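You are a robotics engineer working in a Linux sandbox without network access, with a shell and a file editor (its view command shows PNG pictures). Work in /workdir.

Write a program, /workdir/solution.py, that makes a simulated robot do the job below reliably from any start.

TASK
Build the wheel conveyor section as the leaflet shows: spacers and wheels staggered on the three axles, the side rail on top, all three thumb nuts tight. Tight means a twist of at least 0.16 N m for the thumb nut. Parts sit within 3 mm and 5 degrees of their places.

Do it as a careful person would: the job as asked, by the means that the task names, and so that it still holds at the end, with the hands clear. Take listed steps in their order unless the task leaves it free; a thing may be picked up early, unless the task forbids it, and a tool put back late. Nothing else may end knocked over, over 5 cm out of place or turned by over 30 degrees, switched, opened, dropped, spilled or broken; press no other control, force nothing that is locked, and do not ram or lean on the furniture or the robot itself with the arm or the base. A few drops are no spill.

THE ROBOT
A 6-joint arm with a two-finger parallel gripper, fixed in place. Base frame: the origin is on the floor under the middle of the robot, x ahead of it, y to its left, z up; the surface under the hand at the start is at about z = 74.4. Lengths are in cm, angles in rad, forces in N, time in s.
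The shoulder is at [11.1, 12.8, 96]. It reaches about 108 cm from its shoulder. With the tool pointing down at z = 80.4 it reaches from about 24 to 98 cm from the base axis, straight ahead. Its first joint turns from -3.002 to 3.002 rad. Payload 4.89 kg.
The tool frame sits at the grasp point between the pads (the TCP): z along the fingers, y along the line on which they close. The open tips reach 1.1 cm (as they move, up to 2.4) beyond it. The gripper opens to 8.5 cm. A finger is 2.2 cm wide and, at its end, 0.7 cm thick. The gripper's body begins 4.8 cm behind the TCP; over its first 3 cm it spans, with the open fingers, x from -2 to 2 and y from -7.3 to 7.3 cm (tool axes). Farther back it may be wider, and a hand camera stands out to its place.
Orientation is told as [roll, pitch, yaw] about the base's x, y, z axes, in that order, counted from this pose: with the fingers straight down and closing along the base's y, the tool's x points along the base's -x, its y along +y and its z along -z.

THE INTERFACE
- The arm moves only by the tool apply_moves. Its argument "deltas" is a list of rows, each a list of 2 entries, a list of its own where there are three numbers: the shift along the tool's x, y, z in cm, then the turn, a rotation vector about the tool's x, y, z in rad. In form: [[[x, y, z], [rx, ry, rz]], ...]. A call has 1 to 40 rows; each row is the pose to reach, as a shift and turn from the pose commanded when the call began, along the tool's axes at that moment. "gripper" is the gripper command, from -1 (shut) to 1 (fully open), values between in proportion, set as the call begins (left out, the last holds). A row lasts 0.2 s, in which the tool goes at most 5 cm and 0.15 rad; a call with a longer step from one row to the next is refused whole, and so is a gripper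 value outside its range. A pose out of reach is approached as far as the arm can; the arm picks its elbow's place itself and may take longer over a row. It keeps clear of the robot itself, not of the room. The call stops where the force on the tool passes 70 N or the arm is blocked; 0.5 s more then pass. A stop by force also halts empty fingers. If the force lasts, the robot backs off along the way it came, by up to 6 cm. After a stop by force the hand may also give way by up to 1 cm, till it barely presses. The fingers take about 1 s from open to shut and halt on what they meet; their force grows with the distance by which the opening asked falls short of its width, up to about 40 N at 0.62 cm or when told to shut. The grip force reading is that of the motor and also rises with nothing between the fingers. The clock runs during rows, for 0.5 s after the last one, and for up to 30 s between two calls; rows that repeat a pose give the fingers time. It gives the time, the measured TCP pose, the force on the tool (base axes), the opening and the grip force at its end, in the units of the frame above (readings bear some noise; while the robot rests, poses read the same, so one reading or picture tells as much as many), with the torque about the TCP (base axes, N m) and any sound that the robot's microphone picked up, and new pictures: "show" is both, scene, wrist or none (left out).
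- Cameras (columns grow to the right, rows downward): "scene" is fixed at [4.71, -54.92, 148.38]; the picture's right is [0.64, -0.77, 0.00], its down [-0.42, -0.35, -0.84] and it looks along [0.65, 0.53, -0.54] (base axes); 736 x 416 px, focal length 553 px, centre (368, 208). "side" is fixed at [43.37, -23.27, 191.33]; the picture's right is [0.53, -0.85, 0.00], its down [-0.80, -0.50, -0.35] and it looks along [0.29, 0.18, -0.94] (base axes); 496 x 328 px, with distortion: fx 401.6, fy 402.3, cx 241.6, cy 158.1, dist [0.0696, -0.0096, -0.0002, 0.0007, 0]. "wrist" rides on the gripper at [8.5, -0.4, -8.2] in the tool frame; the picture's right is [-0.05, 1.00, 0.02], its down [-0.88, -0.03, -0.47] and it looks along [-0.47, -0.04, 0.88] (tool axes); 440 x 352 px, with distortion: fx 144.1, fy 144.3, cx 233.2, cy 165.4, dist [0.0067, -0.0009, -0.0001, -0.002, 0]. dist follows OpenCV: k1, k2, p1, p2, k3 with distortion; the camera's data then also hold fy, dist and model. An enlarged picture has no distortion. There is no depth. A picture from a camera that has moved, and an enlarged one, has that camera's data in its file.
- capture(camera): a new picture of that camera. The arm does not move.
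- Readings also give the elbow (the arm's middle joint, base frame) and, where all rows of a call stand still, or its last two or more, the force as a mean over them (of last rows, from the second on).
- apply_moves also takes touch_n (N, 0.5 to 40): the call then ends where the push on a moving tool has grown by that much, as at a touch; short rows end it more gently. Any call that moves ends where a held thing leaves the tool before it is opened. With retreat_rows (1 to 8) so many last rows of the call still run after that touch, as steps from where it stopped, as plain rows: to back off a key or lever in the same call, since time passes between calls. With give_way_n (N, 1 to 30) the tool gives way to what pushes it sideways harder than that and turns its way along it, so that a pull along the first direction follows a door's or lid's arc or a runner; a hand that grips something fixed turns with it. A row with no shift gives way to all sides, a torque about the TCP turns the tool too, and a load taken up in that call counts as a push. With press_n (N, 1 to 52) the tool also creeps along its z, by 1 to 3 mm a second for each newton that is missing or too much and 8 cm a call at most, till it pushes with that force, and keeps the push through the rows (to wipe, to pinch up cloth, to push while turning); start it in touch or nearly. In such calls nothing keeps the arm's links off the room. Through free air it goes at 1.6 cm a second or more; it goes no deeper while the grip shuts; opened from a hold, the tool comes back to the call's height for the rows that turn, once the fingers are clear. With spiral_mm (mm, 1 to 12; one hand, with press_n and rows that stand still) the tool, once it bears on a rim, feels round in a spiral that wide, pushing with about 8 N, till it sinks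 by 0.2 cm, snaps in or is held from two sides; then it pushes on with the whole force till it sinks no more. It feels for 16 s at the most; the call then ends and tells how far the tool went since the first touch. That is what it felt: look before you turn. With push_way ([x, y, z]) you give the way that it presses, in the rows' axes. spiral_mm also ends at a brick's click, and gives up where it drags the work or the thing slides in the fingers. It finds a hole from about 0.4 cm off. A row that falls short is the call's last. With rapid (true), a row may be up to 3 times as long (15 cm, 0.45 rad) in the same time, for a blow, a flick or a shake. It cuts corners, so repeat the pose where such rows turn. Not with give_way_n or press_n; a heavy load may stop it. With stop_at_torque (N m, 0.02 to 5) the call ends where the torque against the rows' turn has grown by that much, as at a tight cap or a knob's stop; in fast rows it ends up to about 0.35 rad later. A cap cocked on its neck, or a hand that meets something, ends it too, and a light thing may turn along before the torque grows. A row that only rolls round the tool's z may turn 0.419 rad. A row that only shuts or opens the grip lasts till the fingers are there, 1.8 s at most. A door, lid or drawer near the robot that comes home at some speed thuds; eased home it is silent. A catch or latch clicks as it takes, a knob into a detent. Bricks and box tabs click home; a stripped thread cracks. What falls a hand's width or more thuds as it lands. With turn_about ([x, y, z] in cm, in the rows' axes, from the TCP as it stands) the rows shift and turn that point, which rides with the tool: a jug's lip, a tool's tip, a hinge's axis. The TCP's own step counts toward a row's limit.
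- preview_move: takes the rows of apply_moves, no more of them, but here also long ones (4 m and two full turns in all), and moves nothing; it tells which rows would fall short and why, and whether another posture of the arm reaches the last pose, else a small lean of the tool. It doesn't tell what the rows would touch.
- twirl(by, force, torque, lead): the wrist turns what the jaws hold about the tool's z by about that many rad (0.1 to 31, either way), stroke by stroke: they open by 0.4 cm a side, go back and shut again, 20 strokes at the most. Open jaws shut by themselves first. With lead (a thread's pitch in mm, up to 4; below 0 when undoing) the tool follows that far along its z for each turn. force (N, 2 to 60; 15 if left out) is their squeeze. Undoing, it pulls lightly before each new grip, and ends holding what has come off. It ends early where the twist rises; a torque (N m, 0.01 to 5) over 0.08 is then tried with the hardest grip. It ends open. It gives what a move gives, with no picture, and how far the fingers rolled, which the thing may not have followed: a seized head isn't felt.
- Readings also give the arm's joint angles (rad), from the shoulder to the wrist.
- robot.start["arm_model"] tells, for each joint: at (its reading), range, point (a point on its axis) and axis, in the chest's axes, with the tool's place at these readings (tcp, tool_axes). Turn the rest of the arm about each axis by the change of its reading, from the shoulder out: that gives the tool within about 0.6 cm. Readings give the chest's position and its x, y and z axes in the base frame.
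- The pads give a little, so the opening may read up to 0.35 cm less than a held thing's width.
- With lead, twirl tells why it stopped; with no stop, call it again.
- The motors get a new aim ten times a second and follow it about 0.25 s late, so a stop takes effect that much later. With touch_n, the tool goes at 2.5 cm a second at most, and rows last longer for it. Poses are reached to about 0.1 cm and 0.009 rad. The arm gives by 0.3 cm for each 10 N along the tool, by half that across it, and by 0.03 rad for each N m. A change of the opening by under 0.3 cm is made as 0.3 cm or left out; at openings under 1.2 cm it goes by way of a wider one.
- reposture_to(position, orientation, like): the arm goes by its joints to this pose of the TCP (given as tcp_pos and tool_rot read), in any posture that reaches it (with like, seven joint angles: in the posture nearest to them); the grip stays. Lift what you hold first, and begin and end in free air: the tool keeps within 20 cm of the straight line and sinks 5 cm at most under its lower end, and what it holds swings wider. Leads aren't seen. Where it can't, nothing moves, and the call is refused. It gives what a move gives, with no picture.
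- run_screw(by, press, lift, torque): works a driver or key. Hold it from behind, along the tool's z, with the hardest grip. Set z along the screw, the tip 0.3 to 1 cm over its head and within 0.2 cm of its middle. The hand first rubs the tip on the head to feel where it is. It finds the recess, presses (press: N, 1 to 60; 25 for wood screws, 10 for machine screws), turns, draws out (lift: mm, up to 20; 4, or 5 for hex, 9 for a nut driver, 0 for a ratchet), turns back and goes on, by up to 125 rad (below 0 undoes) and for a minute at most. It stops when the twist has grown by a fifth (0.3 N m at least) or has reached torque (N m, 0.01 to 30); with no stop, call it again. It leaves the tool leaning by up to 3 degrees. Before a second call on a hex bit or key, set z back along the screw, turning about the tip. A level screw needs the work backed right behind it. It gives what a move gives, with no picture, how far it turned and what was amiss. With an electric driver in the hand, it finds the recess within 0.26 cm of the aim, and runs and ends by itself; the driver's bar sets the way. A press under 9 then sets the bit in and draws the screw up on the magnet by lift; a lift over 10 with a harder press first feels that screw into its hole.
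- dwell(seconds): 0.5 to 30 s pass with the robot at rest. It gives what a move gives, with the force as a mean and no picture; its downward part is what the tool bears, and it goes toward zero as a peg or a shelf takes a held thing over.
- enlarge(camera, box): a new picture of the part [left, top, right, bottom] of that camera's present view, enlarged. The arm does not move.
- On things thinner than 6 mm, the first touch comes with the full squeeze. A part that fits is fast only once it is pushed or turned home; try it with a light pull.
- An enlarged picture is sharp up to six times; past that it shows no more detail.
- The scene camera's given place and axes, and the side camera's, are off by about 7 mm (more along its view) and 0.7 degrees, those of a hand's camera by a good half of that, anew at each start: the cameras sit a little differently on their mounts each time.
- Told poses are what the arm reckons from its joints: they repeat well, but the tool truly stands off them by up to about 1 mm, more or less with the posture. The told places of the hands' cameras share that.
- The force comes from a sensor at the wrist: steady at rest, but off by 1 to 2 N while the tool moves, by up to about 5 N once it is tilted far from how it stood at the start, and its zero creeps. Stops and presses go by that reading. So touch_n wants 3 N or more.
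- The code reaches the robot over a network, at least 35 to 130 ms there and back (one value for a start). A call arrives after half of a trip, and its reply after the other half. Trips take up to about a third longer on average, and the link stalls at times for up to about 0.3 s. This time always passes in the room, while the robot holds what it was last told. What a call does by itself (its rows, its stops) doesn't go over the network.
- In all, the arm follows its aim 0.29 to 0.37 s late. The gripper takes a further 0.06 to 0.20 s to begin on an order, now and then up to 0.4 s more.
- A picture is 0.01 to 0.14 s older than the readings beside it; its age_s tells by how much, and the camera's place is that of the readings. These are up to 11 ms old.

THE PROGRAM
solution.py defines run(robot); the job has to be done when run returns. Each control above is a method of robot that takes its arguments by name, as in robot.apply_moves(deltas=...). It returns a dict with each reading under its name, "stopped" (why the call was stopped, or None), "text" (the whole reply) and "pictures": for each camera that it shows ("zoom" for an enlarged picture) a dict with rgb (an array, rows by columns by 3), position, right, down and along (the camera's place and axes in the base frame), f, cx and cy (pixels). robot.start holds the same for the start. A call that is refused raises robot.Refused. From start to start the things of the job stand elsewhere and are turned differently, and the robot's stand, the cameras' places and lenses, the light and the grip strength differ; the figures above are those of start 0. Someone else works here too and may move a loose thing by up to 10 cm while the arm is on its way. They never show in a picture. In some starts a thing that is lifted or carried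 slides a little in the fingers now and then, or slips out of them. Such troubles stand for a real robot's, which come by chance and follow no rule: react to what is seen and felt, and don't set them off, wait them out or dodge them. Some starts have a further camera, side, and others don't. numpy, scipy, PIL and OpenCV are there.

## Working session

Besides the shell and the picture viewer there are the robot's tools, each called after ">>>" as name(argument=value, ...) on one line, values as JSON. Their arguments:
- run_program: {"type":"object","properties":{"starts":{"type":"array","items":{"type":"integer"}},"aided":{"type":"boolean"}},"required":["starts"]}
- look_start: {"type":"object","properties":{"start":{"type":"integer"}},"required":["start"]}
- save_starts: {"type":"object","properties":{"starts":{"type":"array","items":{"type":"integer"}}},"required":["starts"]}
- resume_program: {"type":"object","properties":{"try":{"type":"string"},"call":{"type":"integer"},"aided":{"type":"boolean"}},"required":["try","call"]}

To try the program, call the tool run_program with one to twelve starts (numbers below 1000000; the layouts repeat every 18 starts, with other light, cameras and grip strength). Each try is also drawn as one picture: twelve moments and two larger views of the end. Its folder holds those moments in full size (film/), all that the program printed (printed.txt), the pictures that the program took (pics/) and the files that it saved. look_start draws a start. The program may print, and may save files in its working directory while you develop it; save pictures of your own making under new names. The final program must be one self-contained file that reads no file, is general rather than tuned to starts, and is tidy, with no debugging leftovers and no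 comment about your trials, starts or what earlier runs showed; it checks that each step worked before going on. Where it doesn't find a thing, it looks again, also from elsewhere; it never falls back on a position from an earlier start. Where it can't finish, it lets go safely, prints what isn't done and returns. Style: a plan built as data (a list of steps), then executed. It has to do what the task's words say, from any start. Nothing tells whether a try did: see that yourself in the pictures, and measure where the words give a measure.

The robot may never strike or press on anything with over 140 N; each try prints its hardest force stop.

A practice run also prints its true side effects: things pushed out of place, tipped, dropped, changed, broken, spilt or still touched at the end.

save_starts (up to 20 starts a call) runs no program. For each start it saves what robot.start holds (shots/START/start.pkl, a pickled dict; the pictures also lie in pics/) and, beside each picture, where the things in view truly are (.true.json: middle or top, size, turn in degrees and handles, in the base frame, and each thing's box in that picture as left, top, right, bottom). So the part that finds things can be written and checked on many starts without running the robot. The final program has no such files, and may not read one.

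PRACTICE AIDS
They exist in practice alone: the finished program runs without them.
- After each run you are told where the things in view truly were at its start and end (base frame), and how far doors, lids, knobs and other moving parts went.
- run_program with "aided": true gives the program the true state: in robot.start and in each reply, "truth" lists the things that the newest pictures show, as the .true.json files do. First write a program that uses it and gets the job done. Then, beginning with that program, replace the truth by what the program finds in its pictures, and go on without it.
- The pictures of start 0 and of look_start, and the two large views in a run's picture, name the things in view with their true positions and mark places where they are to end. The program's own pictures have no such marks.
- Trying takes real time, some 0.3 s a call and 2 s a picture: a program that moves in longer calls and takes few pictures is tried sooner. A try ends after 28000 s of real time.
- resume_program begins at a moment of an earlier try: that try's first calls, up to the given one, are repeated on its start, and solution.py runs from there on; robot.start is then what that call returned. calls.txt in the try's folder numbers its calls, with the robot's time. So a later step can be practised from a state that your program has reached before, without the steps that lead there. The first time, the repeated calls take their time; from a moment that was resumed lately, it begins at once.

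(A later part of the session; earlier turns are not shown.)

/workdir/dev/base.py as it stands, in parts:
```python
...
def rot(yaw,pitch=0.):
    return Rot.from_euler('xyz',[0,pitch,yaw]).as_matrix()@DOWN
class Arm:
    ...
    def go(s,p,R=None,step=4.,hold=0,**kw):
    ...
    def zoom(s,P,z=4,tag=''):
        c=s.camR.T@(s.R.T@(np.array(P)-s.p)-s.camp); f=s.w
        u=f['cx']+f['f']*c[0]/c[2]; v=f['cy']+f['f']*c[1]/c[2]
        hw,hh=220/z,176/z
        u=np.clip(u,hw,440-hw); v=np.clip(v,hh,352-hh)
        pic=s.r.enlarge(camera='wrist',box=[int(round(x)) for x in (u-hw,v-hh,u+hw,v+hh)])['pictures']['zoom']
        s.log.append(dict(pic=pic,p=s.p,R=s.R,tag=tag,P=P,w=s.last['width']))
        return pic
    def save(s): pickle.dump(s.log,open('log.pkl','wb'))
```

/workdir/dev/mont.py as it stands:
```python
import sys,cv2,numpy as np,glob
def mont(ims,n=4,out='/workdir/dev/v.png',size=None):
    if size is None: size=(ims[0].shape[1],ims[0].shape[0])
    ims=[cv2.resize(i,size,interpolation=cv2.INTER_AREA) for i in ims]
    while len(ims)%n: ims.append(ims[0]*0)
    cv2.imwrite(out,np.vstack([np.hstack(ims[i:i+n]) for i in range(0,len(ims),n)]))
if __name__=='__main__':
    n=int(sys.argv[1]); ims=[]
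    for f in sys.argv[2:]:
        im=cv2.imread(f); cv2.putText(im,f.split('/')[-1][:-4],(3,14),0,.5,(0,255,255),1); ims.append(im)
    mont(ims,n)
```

View /workdir/dev/v.png

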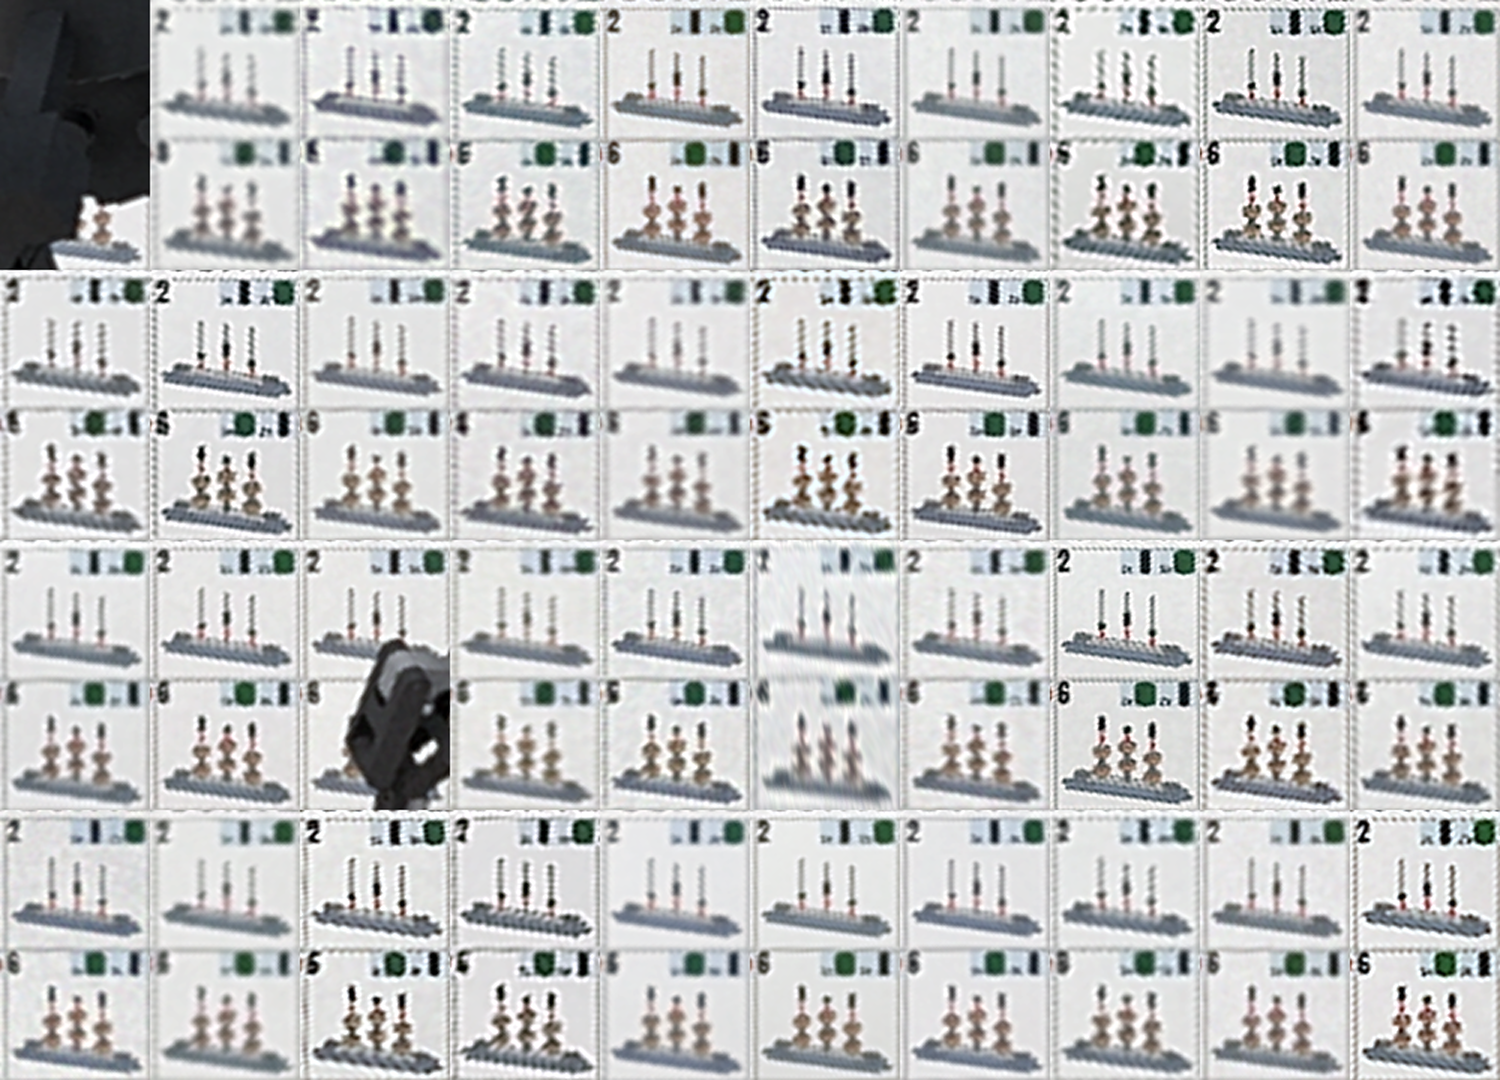

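```bash
cd /workdir && cat > dev/fix.py <<'E'
import cv2,pickle,numpy as np,sys,os
class View:
    def __init__(s,pic):
        s.rgb=pic['rgb']; s.p=np.array(pic['position'],float)
        s.R=np.array([pic['right'],pic['down'],pic['along']],float).T
        s.f=np.array([pic['f'],pic.get('fy',pic['f'])]); s.c=np.array([pic['cx'],pic['cy']])-.5
        s.k=pic.get('dist',np.zeros(5))
    def project(s,P):
        c=(np.asarray(P)-s.p)@s.R
        n=c[...,:2]/np.maximum(c[...,2:],1e-3)
        r2=np.minimum((n*n).sum(-1,keepdims=True),4)
        return n*(1+s.k[0]*r2+s.k[1]*r2*r2)*s.f+s.c
def topview(v,z,res=.25,lo=(-70,-115),hi=(115,115)):
    X,Y=np.meshgrid(np.arange(lo[0],hi[0],res),np.arange(lo[1],hi[1],res))
    uv=v.project(np.dstack([X,Y,np.full_like(X,z)])).astype(np.float32)
    return cv2.remap(v.rgb,uv[...,0],uv[...,1],cv2.INTER_LINEAR)
def find_fixture(v,z=75.5,res=.25):
    t=topview(v,z).astype(np.float32)
    t=cv2.GaussianBlur(t,(0,0),1)
    m=((t[...,2]+4)>1.3*(t[...,0]+4)).astype(np.uint8)
    m=cv2.morphologyEx(m,cv2.MORPH_OPEN,np.ones((2,2),np.uint8))
    m=cv2.morphologyEx(m,cv2.MORPH_CLOSE,cv2.getStructuringElement(cv2.MORPH_ELLIPSE,(21,21)))
    out=[]
    for c in cv2.findContours(m,cv2.RETR_EXTERNAL,cv2.CHAIN_APPROX_NONE)[0]:
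        (x,y),(w,h),a=cv2.minAreaRect(c)
        if w<h: w,h,a=h,w,a+90
        fill=cv2.contourArea(c)/max(w*h,1)
        p=np.array([x,y])*res+(-70,-115)
        if 22<w*res<42 and 5<h*res<14 and fill>.55 and 35<np.hypot(*p)<100: out.append((p,np.radians(a),w*res,h*res,fill))
    return out
if __name__=='__main__':
  for s in sorted(map(int,os.listdir('shots')),key=lambda s:(s%18,s)):
    d=pickle.load(open(f'shots/{s}/start.pkl','rb'))
    print(s%18,s,end=' ')
    for c in ('scene','side','wrist'):
        print('|',' ; '.join('%.0f %.0f %.0f %.0fx%.0f'%(*o[0],np.degrees(o[1])%180,*o[2:4]) for o in find_fixture(View(d['pictures'][c]))),end=' ')
    print()
E
python3 dev/fix.py
```

```text
0 0 |  |  |  
0 18 | 76 6 90 36x8 | 81 6 86 35x8 |  
0 36 | 79 8 85 36x8 | 81 7 86 35x8 | 78 6 85 34x5 
1 1 |  | 66 6 97 37x8 | 67 6 97 36x8 
1 19 | 68 6 98 40x9 | 66 5 97 39x9 | 66 6 96 34x8 
1 37 | 65 4 97 38x8 | 67 5 97 39x9 | 68 6 97 39x9 
1 300007 | 66 8 96 38x8 | 69 6 96 36x8 |  
2 2 | 46 53 141 37x8 | 49 52 141 38x8 | 48 52 141 38x9 
2 20 | 47 52 141 39x9 | 47 52 141 38x9 | 47 51 141 37x8 
2 38 | 49 52 141 37x8 | 48 51 141 37x8 | 46 52 141 37x8 
3 3 | 70 -15 84 33x7 | 71 -16 84 32x7 | 70 -16 84 32x7 
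3 21 |  | 71 -15 84 32x7 | 70 -16 84 32x7 
3 39 | 70 -13 84 33x7 | 71 -17 84 33x7 | 36 32 68 39x7 
4 4 | 58 3 90 37x8 |  | 56 6 90 36x8 
4 22 | 54 7 90 35x8 | 56 5 90 34x7 | 56 5 90 35x8 
4 40 | 54 5 89 36x8 |  | 55 5 90 36x8 
5 5 | 69 -17 82 36x8 | 70 -16 84 34x7 |  
5 23 | 70 -16 84 35x8 | 69 -16 83 35x8 | 69 -16 84 35x8 
5 41 | 71 -13 84 35x8 | 69 -16 83 36x8 |  
6 6 | 77 7 93 35x8 | 77 7 93 34x7 | 77 7 93 34x7 
6 24 | 78 9 93 35x8 |  | 77 8 93 35x8 
6 42 | 77 9 93 35x8 | 77 7 93 35x8 | 76 10 89 30x5 
7 7 | 58 -11 91 33x7 | 57 -8 90 35x7 | 58 -10 91 33x7 
7 25 | 56 -10 91 35x7 | 57 -9 91 33x7 |  
7 43 | 61 -8 91 34x10 | 58 -8 91 33x7 | 58 -9 91 32x7 
8 8 | 13 61 5 41x9 | 13 60 4 39x8 |  
8 26 | 12 59 4 41x9 |  | 13 59 4 37x9 
8 44 | 11 60 5 41x9 | 13 61 5 40x9 |  
9 9 | 55 42 131 34x8 | 56 44 132 35x8 | 53 44 130 35x8 
9 27 | 50 42 133 37x12 | 57 45 132 34x7 | 54 41 132 36x11 
9 45 | 49 42 132 36x12 | 56 43 131 36x8 | 54 44 131 35x8 
10 10 | 54 28 91 36x8 ; 27 -26 117 32x9 | 56 28 92 34x8 | 56 27 92 34x7 
10 28 | 55 30 91 35x7 | 55 28 92 35x8 | 56 27 92 35x8 
10 46 | 56 28 92 36x8 |  | 55 28 92 36x8 
11 11 | 29 26 57 29x9 ; 46 -58 47 39x13 | 45 -56 47 37x8 |  
11 29 | 42 -58 47 38x10 |  | 46 -55 48 36x9 
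11 47 |  |  | 47 -52 47 31x8 
12 12 | 45 45 141 34x7 | 45 43 142 35x8 | 48 41 142 30x7 
12 30 | 48 43 142 34x7 | 46 44 142 33x7 |  
12 48 | 45 43 142 35x8 | 47 44 142 33x7 | 46 44 141 35x8 
12 987654 | 44 44 142 34x7 | 46 44 142 33x7 | 46 44 142 34x7 
13 13 |  | 51 50 130 40x9 | 51 49 131 40x9 
13 31 | 52 50 130 41x9 | 51 50 131 41x9 | 49 49 128 38x8 
13 49 | 50 51 131 40x9 | 50 49 130 39x8 | 51 50 130 39x9 
14 14 | 50 34 132 39x8 | 50 35 132 37x8 | 49 34 132 37x8 
14 32 | 49 33 132 40x9 | 50 34 132 39x9 | 54 29 133 26x9 
14 50 | 49 33 133 37x8 | 50 34 133 38x8 | 50 34 132 38x9 
15 15 | 38 57 140 39x11 | 37 57 140 36x8 | 38 57 140 39x10 
15 33 |  | 37 57 140 38x8 |  
15 51 | 37 58 140 38x8 | 37 58 140 37x8 | 36 57 140 38x8 
15 54321 | 36 59 141 39x11 | 37 57 140 40x9 | 40 55 141 34x10 
16 16 | 69 18 137 38x8 | 69 19 137 37x8 | 68 18 138 36x8 
16 34 | 70 20 137 38x8 | 69 18 138 36x8 | 66 20 137 32x6 
16 52 | 70 18 138 38x8 |  | 68 20 138 37x8 
17 17 | 16 72 178 34x7 | 14 71 179 34x7 | 12 69 178 32x7 
17 35 | 13 69 178 36x8 | 15 71 179 36x8 | 13 70 178 34x7 
17 53 | 12 71 179 34x7 |  |  
17 7001 | 12 70 178 35x8 |  |  
```

```bash
cd /workdir && python3 - <<'E'
import sys; sys.path.insert(0,'dev')
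from mont import *
import pickle
ims=[]
for s in range(18,54):
    d=pickle.load(open(f'shots/{s}/start.pkl','rb'))
    im=d['pictures']['wrist']['rgb'][:300,:,::-1].copy(); cv2.putText(im,str(s),(3,18),0,.7,(0,255,255),2); ims.append(im)
mont(ims,6,size=(330,225))
E
```

```text
(no output)
```

View /workdir/dev/v.png

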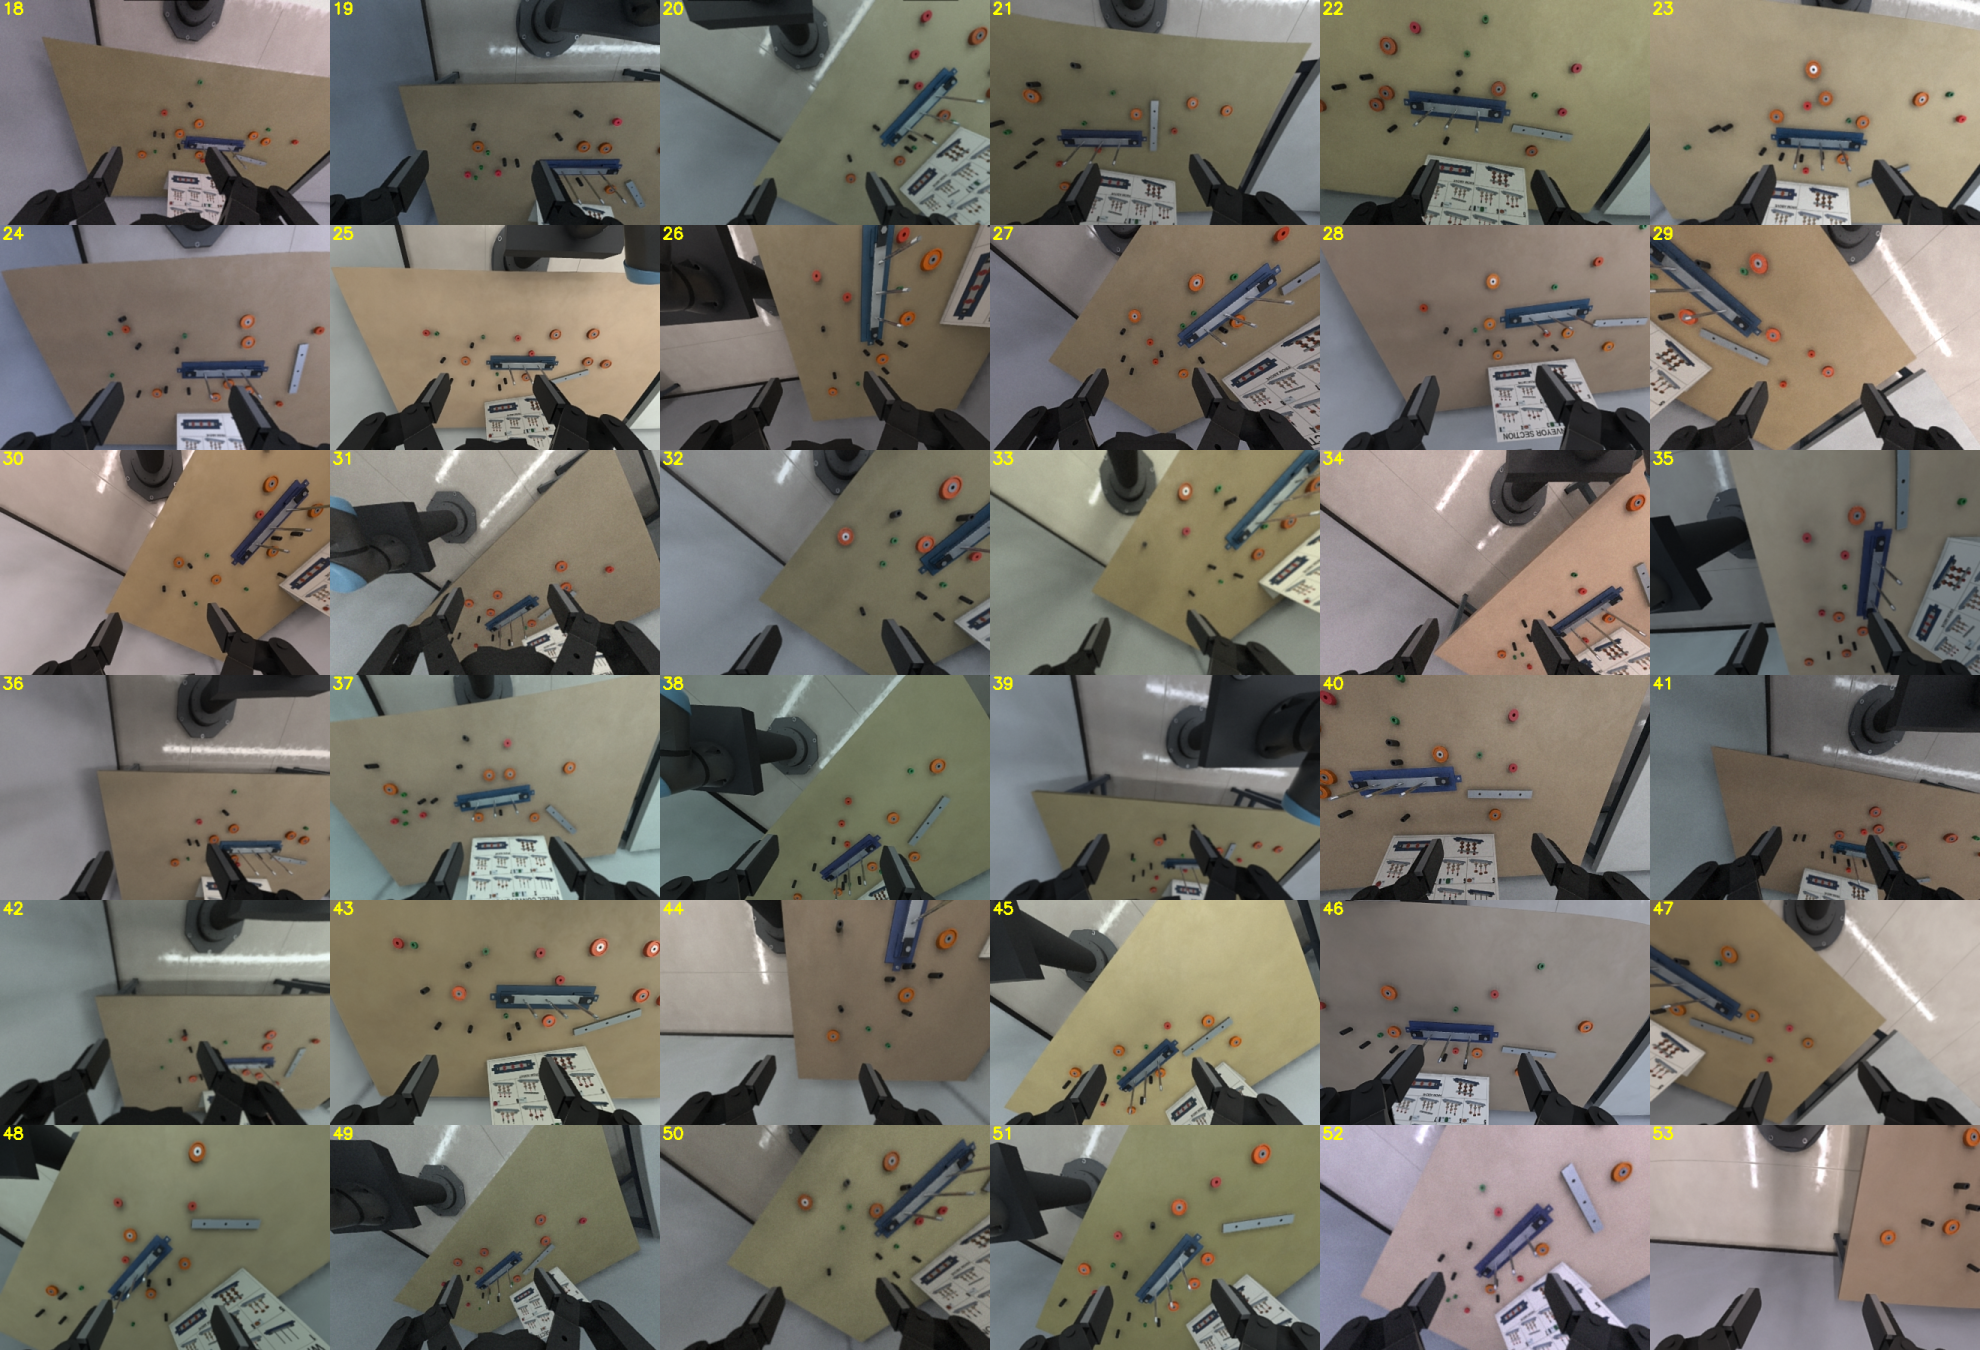

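```bash
cd /workdir && cat > solution.py <<'E'
import sys; sys.path.insert(0,'/workdir/dev')
from base import *
import base
from fix import View,find_fixture
base.print=lambda *a: None
def tiles(a,tag):
    for y in (0,115):
        for x in (10,148,286):
            pic=a.r.enlarge(camera='wrist',box=[x,y,x+150,y+120])['pictures']['zoom']
            a.log.append(dict(pic=pic,p=a.p,R=a.R,tag=tag))
def run(robot):
    a=Arm(robot); truth=robot.start['truth']
    c=[o for p in robot.start['pictures'].values() for o in find_fixture(View(p))]
    F=np.median([o[0] for o in c],0); ang=min(c,key=lambda o:np.linalg.norm(o[0]-F))[1]
    def frame(F,ang):
        n=np.array([-np.sin(ang),np.cos(ang),0]); n*=np.sign(n[:2]@F)
        return np.array([*F,0]),n,np.array([-n[1],n[0],0]),np.arctan2(n[1],n[0])
    F,n,t,yaw=frame(F,ang); Z=np.array([0,0,1.])
    a.go(F+108*Z+2*n,rot(yaw),hold=1)
    pic=a.zoom(F+75*Z,2,'over')
    c=find_fixture(View(pic),z=74.5)
    if c: F,n,t,yaw=frame(*c[0][:2])
    print('fixture',F.round(1),round(yaw,3),len(c))
    a.zoom(F+75*Z,1,'over1')
    for k in (-32,0,32):
        a.go(F+112*Z-6*n+k*t,rot(yaw),hold=1); tiles(a,'survey%d'%k)
    rail=[x for x in truth if x['name']=='side rail'][0]; s=rail['size'][0]/24; z0=rail['foot_top_z'][0]
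    tips=[F+k*7.5*s*t+(z0+18*s)*Z for k in (-1,0,1)]
    wh=sorted([np.array(x['centre'])+[0,0,.8] for x in truth if x['name']=='skate wheel'],key=lambda p:np.linalg.norm(p[:2]-F[:2]))[:4]
    for i,(dn,dt,dz,dy,pitch) in enumerate([(4,0,6,0,0),(4,-6,4,0,0),(4,6,4,0,0),(0,3,4,1.5,0),(0,-3,4,-1.5,0),(2,0,7,0,-.35),(0,0,4,0,.35),(0,0,14,0,0)]):
        a.go(tips[1]+dn*n+dt*t+dz*Z,rot(yaw+dy,pitch),hold=2)
        for j,P in enumerate(tips): a.zoom(P-1.0*Z,6,'cal %d tip %d'%(i,j))
        for j,P in enumerate(wh): a.zoom(P,6,'cal %d wheel %d'%(i,j))
    allp=np.array([x['centre'] for x in truth])
    for name,w in (('short spacer',4),('long spacer',4),('skate wheel',7),('side rail',5)):
        def free(x):
            p=np.array(x['centre']); d=np.sort(np.linalg.norm(allp-p,axis=1))[1]
            q=p-F
            return min(d,np.hypot(max(abs(q@t)-15,0),q@n)-6,90-np.hypot(*p[:2]))
        x=max([x for x in truth if x['name']==name],key=free)
        P=np.array([*x['centre'][:2],z0]); y=yaw
        if name=='side rail':
            if np.hypot(*P[:2])>93: continue
            y=np.radians(x['yaw']); y=yaw-1.0+((y-yaw+1.0+np.pi/2)%np.pi-np.pi/2)
        h=x['size'][2]; g=2.65+(1.2 if h>3 else 0)-(.25 if w==7 else 0)
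        a.go(P+25*Z,rot(y),gripper=w/4.25-1)
        a.go(P+9*Z,hold=1); a.zoom(P+h/2*Z,2 if name=='side rail' else 5,'pre '+name)
        a.go(P+g*Z,hold=1,step=2); a.zoom(P+h/2*Z,4,'at '+name)
        r=a.go(P+g*Z,gripper=-1); a.zoom(P+h/2*Z,4,'shut '+name)
        r=a.go(P+(g+22)*Z,hold=1); a.zoom(P+(h/2+22)*Z,4,'held '+name)
        print(name,r['width'],r['finger_force'],r['ft_force'],x['size'])
        a.go(tips[1]+(g+1)*Z,rot(yaw-np.pi/2 if name=='side rail' else yaw),hold=1); a.zoom(tips[1]+(1+h/2)*Z,4,'over '+name)
        if name=='side rail': a.zoom(tips[1],1,'over1 '+name)
        a.go(P+(g+22)*Z,rot(y)); a.go(P+(g+2)*Z); a.go(P+g*Z,touch_n=4); a.go(a.cp,gripper=w/4.25-1); a.go(P+25*Z)
    a.log.append(dict(tag='meta',truth=truth,F=F,yaw=yaw,w=a.w,camp=a.camp,camR=a.camR,tips=tips,wh=wh))
    a.save()
E
```

```text
(no output)
```

>>> run_program(starts=[18,20,21,26,32,45], aided=true)

```text
start 18: the program ran to its end; ended at 106 s after 138 calls; force stops 0; side effects: none; picture: runs/006_start18/film.png
truly, at the start (base frame, cm): short spacer middle [47.8, -8.2, 75.1], turned -64.0 degrees; skate wheel middle [72.4, -14.2, 75.2], turned 131.0 degrees; long spacer middle [80.2, -14.0, 76.3], turned 65.0 degrees; skate wheel middle [66.6, -5.0, 75.2], turned -138.0 degrees; long spacer middle [86.8, -16.0, 76.3], turned 146.0 degrees; long spacer middle [73.2, -22.8, 76.3], turned 98.0 degrees; skate wheel middle [76.9, 34.8, 75.2], turned -94.0 degrees; long spacer middle [85.3, 11.9, 76.3], turned -8.0 degrees; skate wheel middle [86.6, -34.3, 75.2], turned -83.0 degrees; short spacer middle [84.6, -27.0, 75.1], turned -67.0 degrees; short spacer middle [69.3, 32.7, 75.1], turned -163.0 degrees; skate wheel middle [73.1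, 26.0, 75.2], turned -108.0 degrees; long spacer middle [72.3, -27.1, 76.3], turned 175.0 degrees; skate wheel middle [86.7, -1.1, 75.2], turned 71.0 degrees; long spacer middle [57.0, -11.1, 76.3], turned 59.0 degrees; side rail middle [91.0, 32.2, 75.0], turned 74.0 degrees
truly, at the end (base frame, cm): short spacer middle [47.9, -8.2, 75.1], turned -66.0 degrees; skate wheel middle [72.4, -14.2, 75.2], turned 131.0 degrees; long spacer middle [80.2, -14.0, 76.3], turned 65.0 degrees; skate wheel middle [66.6, -5.1, 75.2], turned -138.0 degrees; long spacer middle [86.8, -16.0, 76.3], turned 146.0 degrees; long spacer middle [73.2, -22.8, 76.3], turned 98.0 degrees; skate wheel middle [76.9, 34.8, 75.2], turned -94.0 degrees; long spacer middle [85.3, 11.9, 76.3], turned -8.0 degrees; skate wheel middle [86.6, -34.3, 75.2], turned -83.0 degrees; short spacer middle [84.6, -27.0, 75.1], turned -67.0 degrees; short spacer middle [69.3, 32.7, 75.1], turned -163.0 degrees; skate wheel middle [73.1, 26.0, 75.2], turned -108.0 degrees; long spacer middle [72.3, -27.1, 76.3], turned 175.0 degrees; skate wheel middle [86.7, -1.1, 75.2], turned 71.0 degrees; long spacer middle [57.0, -11.2, 76.3], turned 60.0 degrees; side rail middle [91.0, 32.2, 75.0], turned 74.0 degrees
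fixture [79.6  6.1  0. ] -0.072 1
short spacer 1.67 39.8 [-0.5, 0.5, -0.6] [1.8, 1.8, 1.4]
long spacer 1.67 40.1 [-1.4, 0.9, -0.2] [1.8, 1.8, 3.7]
skate wheel 4.56 38.9 [-0.4, 0.7, -0.5] [4.7, 4.7, 1.6]

start 20: the program ran to its end; ended at 149 s after 155 calls; force stops 0; side effects: none; picture: runs/006_start20/film.png
truly, at the start (base frame, cm): short spacer middle [3.2, 69.9, 75.0], turned -90.0 degrees; skate wheel middle [50.0, 64.1, 75.1], turned -129.0 degrees; long spacer middle [64.4, 51.1, 76.2], turned -149.0 degrees; skate wheel middle [79.3, 25.8, 75.1], turned 146.0 degrees; long spacer middle [35.9, 44.0, 76.2], turned 172.0 degrees; long spacer middle [66.9, 24.7, 76.2], turned -92.0 degrees; skate wheel middle [70.9, 48.8, 75.1], turned 87.0 degrees; long spacer middle [59.0, 59.0, 76.2], turned -36.0 degrees; skate wheel middle [0.7, 78.7, 75.1], turned 39.0 degrees; short spacer middle [64.4, 54.6, 75.0], turned 155.0 degrees; short spacer middle [53.1, 69.2, 75.0], turned -26.0 degrees; skate wheel middle [22.6, 68.0, 75.1], turned 46.0 degrees; long spacer middle [53.2, 35.5, 76.2], turned 151.0 degrees; skate wheel middle [41.5, 82.3, 75.1], turned -129.0 degrees; long spacer middle [58.8, 51.7, 76.2], turned -170.0 degrees; side rail middle [23.3, 82.5, 74.9], turned 162.0 degrees
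truly, at the end (base frame, cm): short spacer middle [3.2, 69.9, 75.0], turned -90.0 degrees; skate wheel middle [50.0, 64.1, 75.1], turned -129.0 degrees; long spacer middle [64.4, 51.1, 76.2], turned -149.0 degrees; skate wheel middle [79.3, 25.8, 75.1], turned 146.0 degrees; long spacer middle [35.9, 44.0, 76.2], turned 172.0 degrees; long spacer middle [66.9, 24.7, 76.2], turned -92.0 degrees; skate wheel middle [70.9, 48.8, 75.1], turned 87.0 degrees; long spacer middle [59.0, 59.0, 76.2], turned -36.0 degrees; skate wheel middle [0.7, 78.7, 75.1], turned 39.0 degrees; short spacer middle [64.4, 54.6, 75.0], turned 155.0 degrees; short spacer middle [53.1, 69.2, 75.0], turned -26.0 degrees; skate wheel middle [15.8, 74.4, 75.1], turned 46.0 degrees; long spacer middle [53.2, 35.5, 76.2], turned 151.0 degrees; skate wheel middle [41.5, 82.3, 75.1], turned -129.0 degrees; long spacer middle [58.8, 51.7, 76.2], turned -170.0 degrees; side rail middle [23.3, 82.5, 74.9], turned 162.0 degrees
fixture [48.  52.1  0. ] 0.891 1
short spacer 1.79 72.7 [0.0, 0.3, 0.0] [1.8, 1.8, 1.4]
long spacer 1.79 72.6 [0.3, 0.4, -0.1] [1.8, 1.8, 3.8]
skate wheel 0.0 41.4 [0.5, -0.4, -0.2] [4.8, 4.8, 1.6]
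side rail 2.99 72.8 [0.7, 0.4, -2.0] [24.2, 3.0, 1.2]

start 21: the program ran to its end; ended at 136 s after 155 calls; force stops 0; side effects: none; picture: runs/006_start21/film.png
truly, at the start (base frame, cm): short spacer middle [64.6, -50.0, 74.4], turned -137.0 degrees; skate wheel middle [94.6, -39.7, 74.5], turned 112.0 degrees; long spacer middle [43.4, -19.3, 75.6], turned -5.0 degrees; skate wheel middle [62.3, 35.1, 74.5], turned 164.0 degrees; long spacer middle [69.1, -40.7, 75.6], turned 76.0 degrees; long spacer middle [60.8, -50.5, 75.6], turned 176.0 degrees; skate wheel middle [60.7, -68.3, 74.5], turned 65.0 degrees; long spacer middle [79.0, -51.5, 75.6], turned 124.0 degrees; skate wheel middle [61.0, -2.0, 74.5], turned 40.0 degrees; short spacer middle [52.4, -9.6, 74.4], turned -117.0 degrees; short spacer middle [63.3, -22.6, 74.4], turned -25.0 degrees; skate wheel middle [52.1, -36.4, 74.5], turned 38.0 degrees; long spacer middle [48.4, -33.7, 75.6], turned 28.0 degrees; skate wheel middle [58.1, 20.4, 74.5], turned -167.0 degrees; long spacer middle [74.7, -45.4, 75.6], turned 125.0 degrees; side rail middle [67.5, 4.7, 74.3], turned 176.0 degrees
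truly, at the end (base frame, cm): short spacer middle [64.6, -50.0, 74.4], turned -137.0 degrees; skate wheel middle [94.6, -39.7, 74.5], turned 112.0 degrees; long spacer middle [43.4, -19.3, 75.6], turned -5.0 degrees; skate wheel middle [62.4, 35.1, 74.5], turned 164.0 degrees; long spacer middle [69.1, -40.7, 75.6], turned 76.0 degrees; long spacer middle [60.8, -50.5, 75.6], turned 176.0 degrees; skate wheel middle [60.7, -68.3, 74.5], turned 65.0 degrees; long spacer middle [79.0, -51.5, 75.6], turned 124.0 degrees; skate wheel middle [61.0, -2.0, 74.5], turned 40.0 degrees; short spacer middle [52.4, -9.6, 74.4], turned -118.0 degrees; short spacer middle [63.3, -22.6, 74.4], turned -25.0 degrees; skate wheel middle [52.1, -36.4, 74.5], turned 38.0 degrees; long spacer middle [48.4, -33.7, 75.6], turned 28.0 degrees; skate wheel middle [58.1, 20.4, 74.5], turned -167.0 degrees; long spacer middle [74.7, -45.4, 75.6], turned 125.0 degrees; side rail middle [67.5, 4.7, 74.3], turned 176.0 degrees
fixture [ 70.7 -16.6   0. ] -0.103 1
short spacer 1.61 44.7 [0.0, 0.0, -0.5] [1.7, 1.7, 1.3]
long spacer 1.67 44.7 [-0.3, 0.0, -0.5] [1.7, 1.7, 3.6]
skate wheel 4.49 43.4 [-0.3, -0.2, -1.0] [4.5, 4.5, 1.5]
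side rail 2.84 44.4 [0.1, -0.2, -1.8] [22.7, 2.8, 1.1]

start 26: the program ran to its end; ended at 143 s after 155 calls; force stops 0; side effects: none; picture: runs/006_start26/film.png
truly, at the start (base frame, cm): short spacer middle [62.6, 67.7, 74.9], turned 160.0 degrees; skate wheel middle [5.2, 76.2, 75.0], turned -48.0 degrees; long spacer middle [46.9, 69.5, 76.2], turned 158.0 degrees; skate wheel middle [-42.0, 60.3, 75.0], turned 86.0 degrees; long spacer middle [31.4, 64.2, 76.2], turned 16.0 degrees; long spacer middle [23.2, 39.8, 76.2], turned -133.0 degrees; skate wheel middle [-19.9, 51.9, 75.0], turned 120.0 degrees; long spacer middle [47.8, 44.0, 76.2], turned 88.0 degrees; skate wheel middle [60.1, 42.8, 75.0], turned 74.0 degrees; short spacer middle [12.1, 68.5, 74.9], turned 100.0 degrees; short spacer middle [55.5, 57.0, 74.9], turned -143.0 degrees; skate wheel middle [22.7, 73.9, 75.0], turned -160.0 degrees; long spacer middle [33.2, 74.3, 76.2], turned -116.0 degrees; skate wheel middle [40.6, 67.5, 75.0], turned 180.0 degrees; long spacer middle [36.0, 59.1, 76.2], turned -98.0 degrees; side rail middle [-22.3, 69.4, 74.8], turned -6.0 degrees
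truly, at the end (base frame, cm): short spacer middle [62.6, 67.7, 74.9], turned 160.0 degrees; skate wheel middle [5.2, 76.2, 75.0], turned -48.0 degrees; long spacer middle [46.9, 69.5, 76.2], turned 158.0 degrees; skate wheel middle [-42.0, 60.4, 75.0], turned 83.0 degrees; long spacer middle [31.4, 64.2, 76.2], turned 16.0 degrees; long spacer middle [23.1, 39.8, 76.2], turned -133.0 degrees; skate wheel middle [-19.9, 51.9, 75.0], turned 120.0 degrees; long spacer middle [47.8, 44.0, 76.2], turned 88.0 degrees; skate wheel middle [60.1, 42.8, 75.0], turned 74.0 degrees; short spacer middle [12.1, 68.5, 74.9], turned 100.0 degrees; short spacer middle [55.5, 57.0, 74.9], turned -144.0 degrees; skate wheel middle [22.7, 73.9, 75.0], turned -160.0 degrees; long spacer middle [33.2, 74.3, 76.2], turned -116.0 degrees; skate wheel middle [40.6, 67.5, 75.0], turned 180.0 degrees; long spacer middle [36.0, 59.1, 76.2], turned -98.0 degrees; side rail middle [-22.3, 69.5, 74.8], turned -6.0 degrees
fixture [13.4 59.9  0. ] 1.645 1
short spacer 1.87 38.0 [-0.2, -0.2, -0.5] [1.9, 1.9, 1.5]
long spacer 1.9 38.2 [0.2, 0.1, -0.4] [1.9, 1.9, 4.1]
skate wheel 5.13 37.7 [-0.2, -0.1, -1.0] [5.2, 5.2, 1.7]
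side rail 3.23 38.0 [-0.3, 0.5, -2.7] [26.0, 3.2, 1.3]

start 32: the program ran to its end; ended at 144 s after 155 calls; force stops 0; side effects: skate wheel was dropped, not set down; picture: runs/006_start32/film.png
truly, at the start (base frame, cm): short spacer middle [51.5, 7.7, 75.2], turned -104.0 degrees; skate wheel middle [38.9, 21.4, 75.3], turned 116.0 degrees; long spacer middle [46.6, 27.1, 76.4], turned 124.0 degrees; skate wheel middle [53.5, 18.0, 75.3], turned 5.0 degrees; long spacer middle [44.1, 6.6, 76.4], turned 173.0 degrees; long spacer middle [78.2, -2.0, 76.4], turned 50.0 degrees; skate wheel middle [22.9, 59.3, 75.3], turned 143.0 degrees; long spacer middle [75.4, 37.8, 76.4], turned 14.0 degrees; skate wheel middle [20.0, 48.3, 75.3], turned -113.0 degrees; short spacer middle [68.9, 28.4, 75.2], turned 147.0 degrees; short spacer middle [59.0, 5.0, 75.2], turned 112.0 degrees; skate wheel middle [17.6, 65.1, 75.3], turned -6.0 degrees; long spacer middle [82.9, 29.8, 76.4], turned -11.0 degrees; skate wheel middle [49.1, -8.2, 75.3], turned 99.0 degrees; long spacer middle [72.3, 20.4, 76.4], turned -101.0 degrees; side rail middle [37.4, 62.9, 75.1], turned -19.0 degrees
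truly, at the end (base frame, cm): short spacer middle [51.5, 7.7, 75.2], turned -104.0 degrees; skate wheel middle [38.9, 21.4, 75.3], turned 116.0 degrees; long spacer middle [46.6, 27.1, 76.4], turned 124.0 degrees; skate wheel middle [53.5, 18.0, 75.3], turned 5.0 degrees; long spacer middle [44.1, 6.6, 76.4], turned 173.0 degrees; long spacer middle [78.2, -1.9, 76.4], turned 56.0 degrees; skate wheel middle [22.9, 59.3, 75.3], turned 143.0 degrees; long spacer middle [75.4, 37.8, 76.4], turned 14.0 degrees; skate wheel middle [20.0, 48.3, 75.3], turned -113.0 degrees; short spacer middle [68.9, 28.4, 75.2], turned 147.0 degrees; short spacer middle [59.0, 5.1, 75.2], turned 111.0 degrees; skate wheel middle [17.6, 65.1, 75.3], turned -6.0 degrees; long spacer middle [82.9, 29.8, 76.4], turned -11.0 degrees; skate wheel middle [50.7, -10.2, 75.3], turned 97.0 degrees; long spacer middle [72.3, 20.4, 76.4], turned -101.0 degrees; side rail middle [37.4, 63.1, 75.1], turned -21.0 degrees
fixture [49.7 33.6  0. ] 0.746 1
short spacer 1.76 46.7 [0.1, -0.2, -0.6] [1.9, 1.9, 1.5]
long spacer 1.88 46.7 [-0.2, -0.2, -0.8] [1.9, 1.9, 4.0]
skate wheel 3.28 1.3 [0.5, -0.3, -0.4] [5.1, 5.1, 1.7]
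side rail 0.0 4.9 [-0.5, -0.2, -0.7] [25.5, 3.2, 1.3]

start 45: the program ran to its end; ended at 128 s after 155 calls; force stops 0; side effects: none; picture: runs/006_start45/film.png
truly, at the start (base frame, cm): short spacer middle [44.4, 44.6, 73.7], turned 35.0 degrees; skate wheel middle [34.5, 70.4, 73.8], turned -161.0 degrees; long spacer middle [75.7, 39.6, 74.9], turned -13.0 degrees; skate wheel middle [45.3, 32.8, 73.8], turned -59.0 degrees; long spacer middle [61.0, 5.5, 74.9], turned -108.0 degrees; long spacer middle [74.2, 3.8, 74.9], turned 155.0 degrees; skate wheel middle [55.2, 10.9, 73.8], turned -138.0 degrees; long spacer middle [61.8, 45.4, 74.9], turned 43.0 degrees; skate wheel middle [58.9, 50.3, 73.8], turned -168.0 degrees; short spacer middle [55.2, 33.6, 73.7], turned -30.0 degrees; short spacer middle [59.8, 30.0, 73.7], turned 148.0 degrees; skate wheel middle [84.2, 32.8, 73.8], turned -149.0 degrees; long spacer middle [81.6, 6.9, 74.9], turned -176.0 degrees; skate wheel middle [44.8, 84.0, 73.8], turned 21.0 degrees; long spacer middle [71.9, 21.5, 74.9], turned -65.0 degrees; side rail middle [42.1, 70.7, 73.6], turned -51.0 degrees
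truly, at the end (base frame, cm): short spacer middle [44.4, 44.6, 73.7], turned 35.0 degrees; skate wheel middle [34.5, 70.4, 73.8], turned -161.0 degrees; long spacer middle [75.7, 39.6, 74.9], turned -13.0 degrees; skate wheel middle [45.3, 32.8, 73.8], turned -59.0 degrees; long spacer middle [61.0, 5.5, 74.9], turned -108.0 degrees; long spacer middle [74.1, 3.8, 74.9], turned 154.0 degrees; skate wheel middle [55.2, 10.9, 73.8], turned -138.0 degrees; long spacer middle [61.8, 45.4, 74.9], turned 43.0 degrees; skate wheel middle [58.9, 50.3, 73.8], turned -168.0 degrees; short spacer middle [55.2, 33.6, 73.7], turned -30.0 degrees; short spacer middle [59.8, 30.0, 73.7], turned 148.0 degrees; skate wheel middle [84.2, 32.8, 73.8], turned -149.0 degrees; long spacer middle [81.6, 6.9, 74.9], turned -176.0 degrees; skate wheel middle [44.8, 84.0, 73.8], turned 21.0 degrees; long spacer middle [71.9, 21.5, 74.9], turned -65.0 degrees; side rail middle [42.3, 70.9, 73.6], turned -51.0 degrees
fixture [53.9 42.3  0. ] 0.728 1
short spacer 1.8 76.2 [-0.1, -0.1, -0.4] [1.8, 1.8, 1.4]
long spacer 0.0 26.1 [0.5, -0.1, -0.4] [1.8, 1.8, 3.8]
skate wheel 4.8 72.0 [0.6, -0.1, -1.0] [4.8, 4.8, 1.6]
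side rail 3.0 75.5 [-0.4, 0.1, -2.5] [24.0, 3.0, 1.2]
```

```bash
df -h /workdir | tail -1; du -sh /workdir/runs/*
```

```text
/dev/vda        252G  2.0G   80G   3% /
6.0M	/workdir/runs/002_start0
13M	/workdir/runs/003_start0
66M	/workdir/runs/006_start18
66M	/workdir/runs/006_start20
67M	/workdir/runs/006_start21
66M	/workdir/runs/006_start26
67M	/workdir/runs/006_start32
67M	/workdir/runs/006_start45
```

```bash
cd /workdir && mkdir -p data && for s in 18 20 21 26 32 45; do mv runs/006_start$s/log.pkl data/c$s.pkl; done; python3 - <<'E'
import sys; sys.path.insert(0,'dev')
from mont import *
import pickle
ims=[]
for s in (21,32):
    L=pickle.load(open(f'data/c{s}.pkl','rb'))
    for e in L:
        if e['tag'].split()[0] in('pre','shut','held','over') and ' ' in e['tag']:
            im=e['pic']['rgb'][...,::-1].copy(); cv2.putText(im,f"{s} {e['tag']} {e['w']}",(3,18),0,.7,(0,255,255),2); ims.append(im)
mont(ims,8,size=(250,200))
E
tail -n 32 runs/006_start32/calls.txt | tr '\n' ';'
```

```text
124 97.5 s apply_moves;125 97.6 s enlarge;126 99.4 s apply_moves;127 99.5 s enlarge;128 101.8 s apply_moves;129 102.0 s enlarge;130 103.9 s apply_moves;131 104.0 s enlarge;132 107.2 s apply_moves;133 107.4 s enlarge;134 110.4 s apply_moves;135 112.2 s apply_moves;136 113.4 s apply_moves;137 115.4 s apply_moves;138 117.4 s apply_moves;139 122.1 s apply_moves;140 123.9 s apply_moves;141 124.0 s enlarge;142 125.8 s apply_moves;143 125.9 s enlarge;144 127.5 s apply_moves;145 127.6 s enlarge;146 129.5 s apply_moves;147 129.7 s enlarge;148 132.3 s apply_moves;149 132.4 s enlarge;150 132.6 s enlarge;151 135.8 s apply_moves;152 138.5 s apply_moves;153 140.0 s apply_moves;154 141.8 s apply_moves;155 143.8 s apply_moves;
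```

View /workdir/dev/v.png

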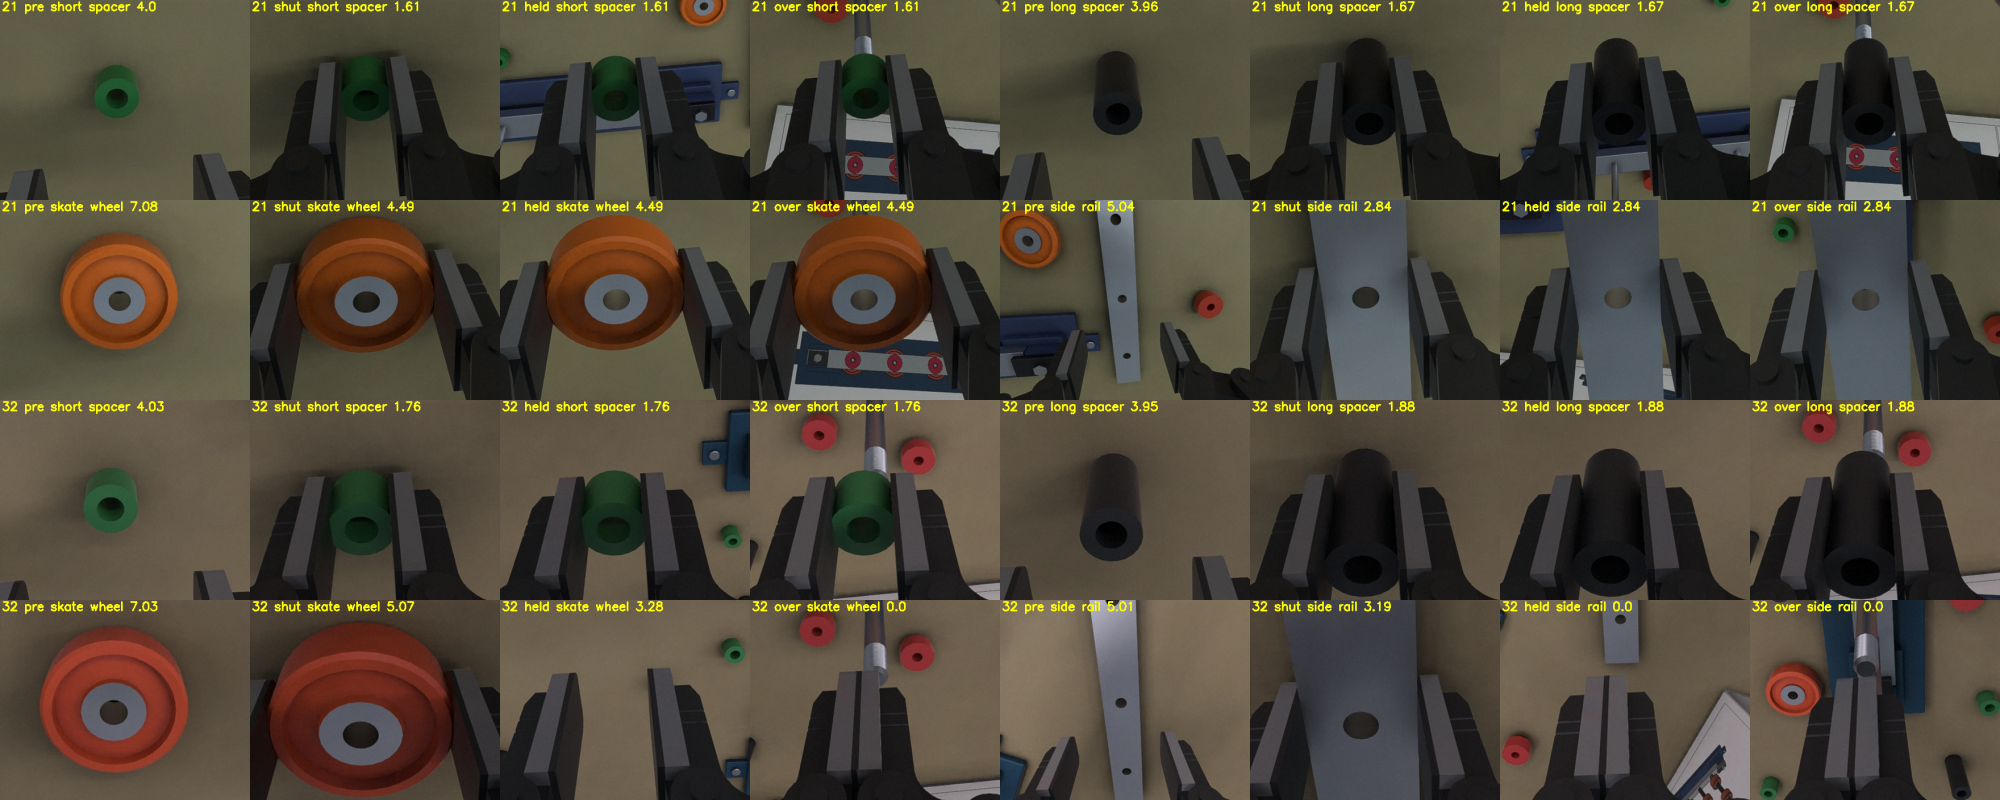

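```bash
cd /workdir && python3 - <<'E'
import sys; sys.path.insert(0,'dev')
from mont import *
import pickle
ims=[]
for s in (18,20,21,26,32,45):
    L=pickle.load(open(f'data/c{s}.pkl','rb'))
    m=L[-1]; print(s,m['camp'].round(1),m['camR'][:,2].round(2),m['w']['f'],m['w']['cx'],m['w']['cy'],m['w'].get('dist'),m['w'].get('model'))
    for e in L:
        if e['tag'] in ('cal 0 tip 1','cal 1 tip 0','cal 1 tip 2','cal 3 tip 1','cal 4 tip 2','cal 5 tip 1','cal 6 tip 1','cal 7 tip 1'):
            im=e['pic']['rgb'][60:300,100:340,::-1].copy(); cv2.putText(im,f"{s} {e['tag']}",(3,18),0,.6,(0,255,255),1); ims.append(im)
mont(ims,8,size=(220,220))
E
```

```text
18 [ 7.7 -0.4 -8.2] [-0.5   0.06  0.86] 152.1 221.5 179.0 [0.0095 0.0023 0.0029 0.     0.    ] radial
20 [ 8.4  0.2 -8.1] [-0.36  0.01  0.93] 172.0 219.2 178.0 [-0.0339  0.009   0.0009  0.0001  0.    ] radial
21 [ 7.9  0.  -7.8] [-0.4   0.06  0.91] 164.0 216.7 172.1 [-0.001   0.0201  0.0006  0.0004  0.    ] radial
26 [ 7.6 -0.2 -8.2] [-0.47 -0.06  0.88] 149.3 211.6 179.9 [ 0.042  -0.0048  0.0001  0.0013  0.    ] radial
32 [ 8.1  0.3 -8.1] [-0.42 -0.04  0.91] 163.9 228.6 185.1 [ 0.0206 -0.0083 -0.0001 -0.0006  0.    ] radial
45 [ 7.6  0.5 -8.1] [-0.39  0.03  0.92] 152.3 221.2 179.7 [-0.0162  0.0005  0.0019  0.0001  0.    ] radial
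```

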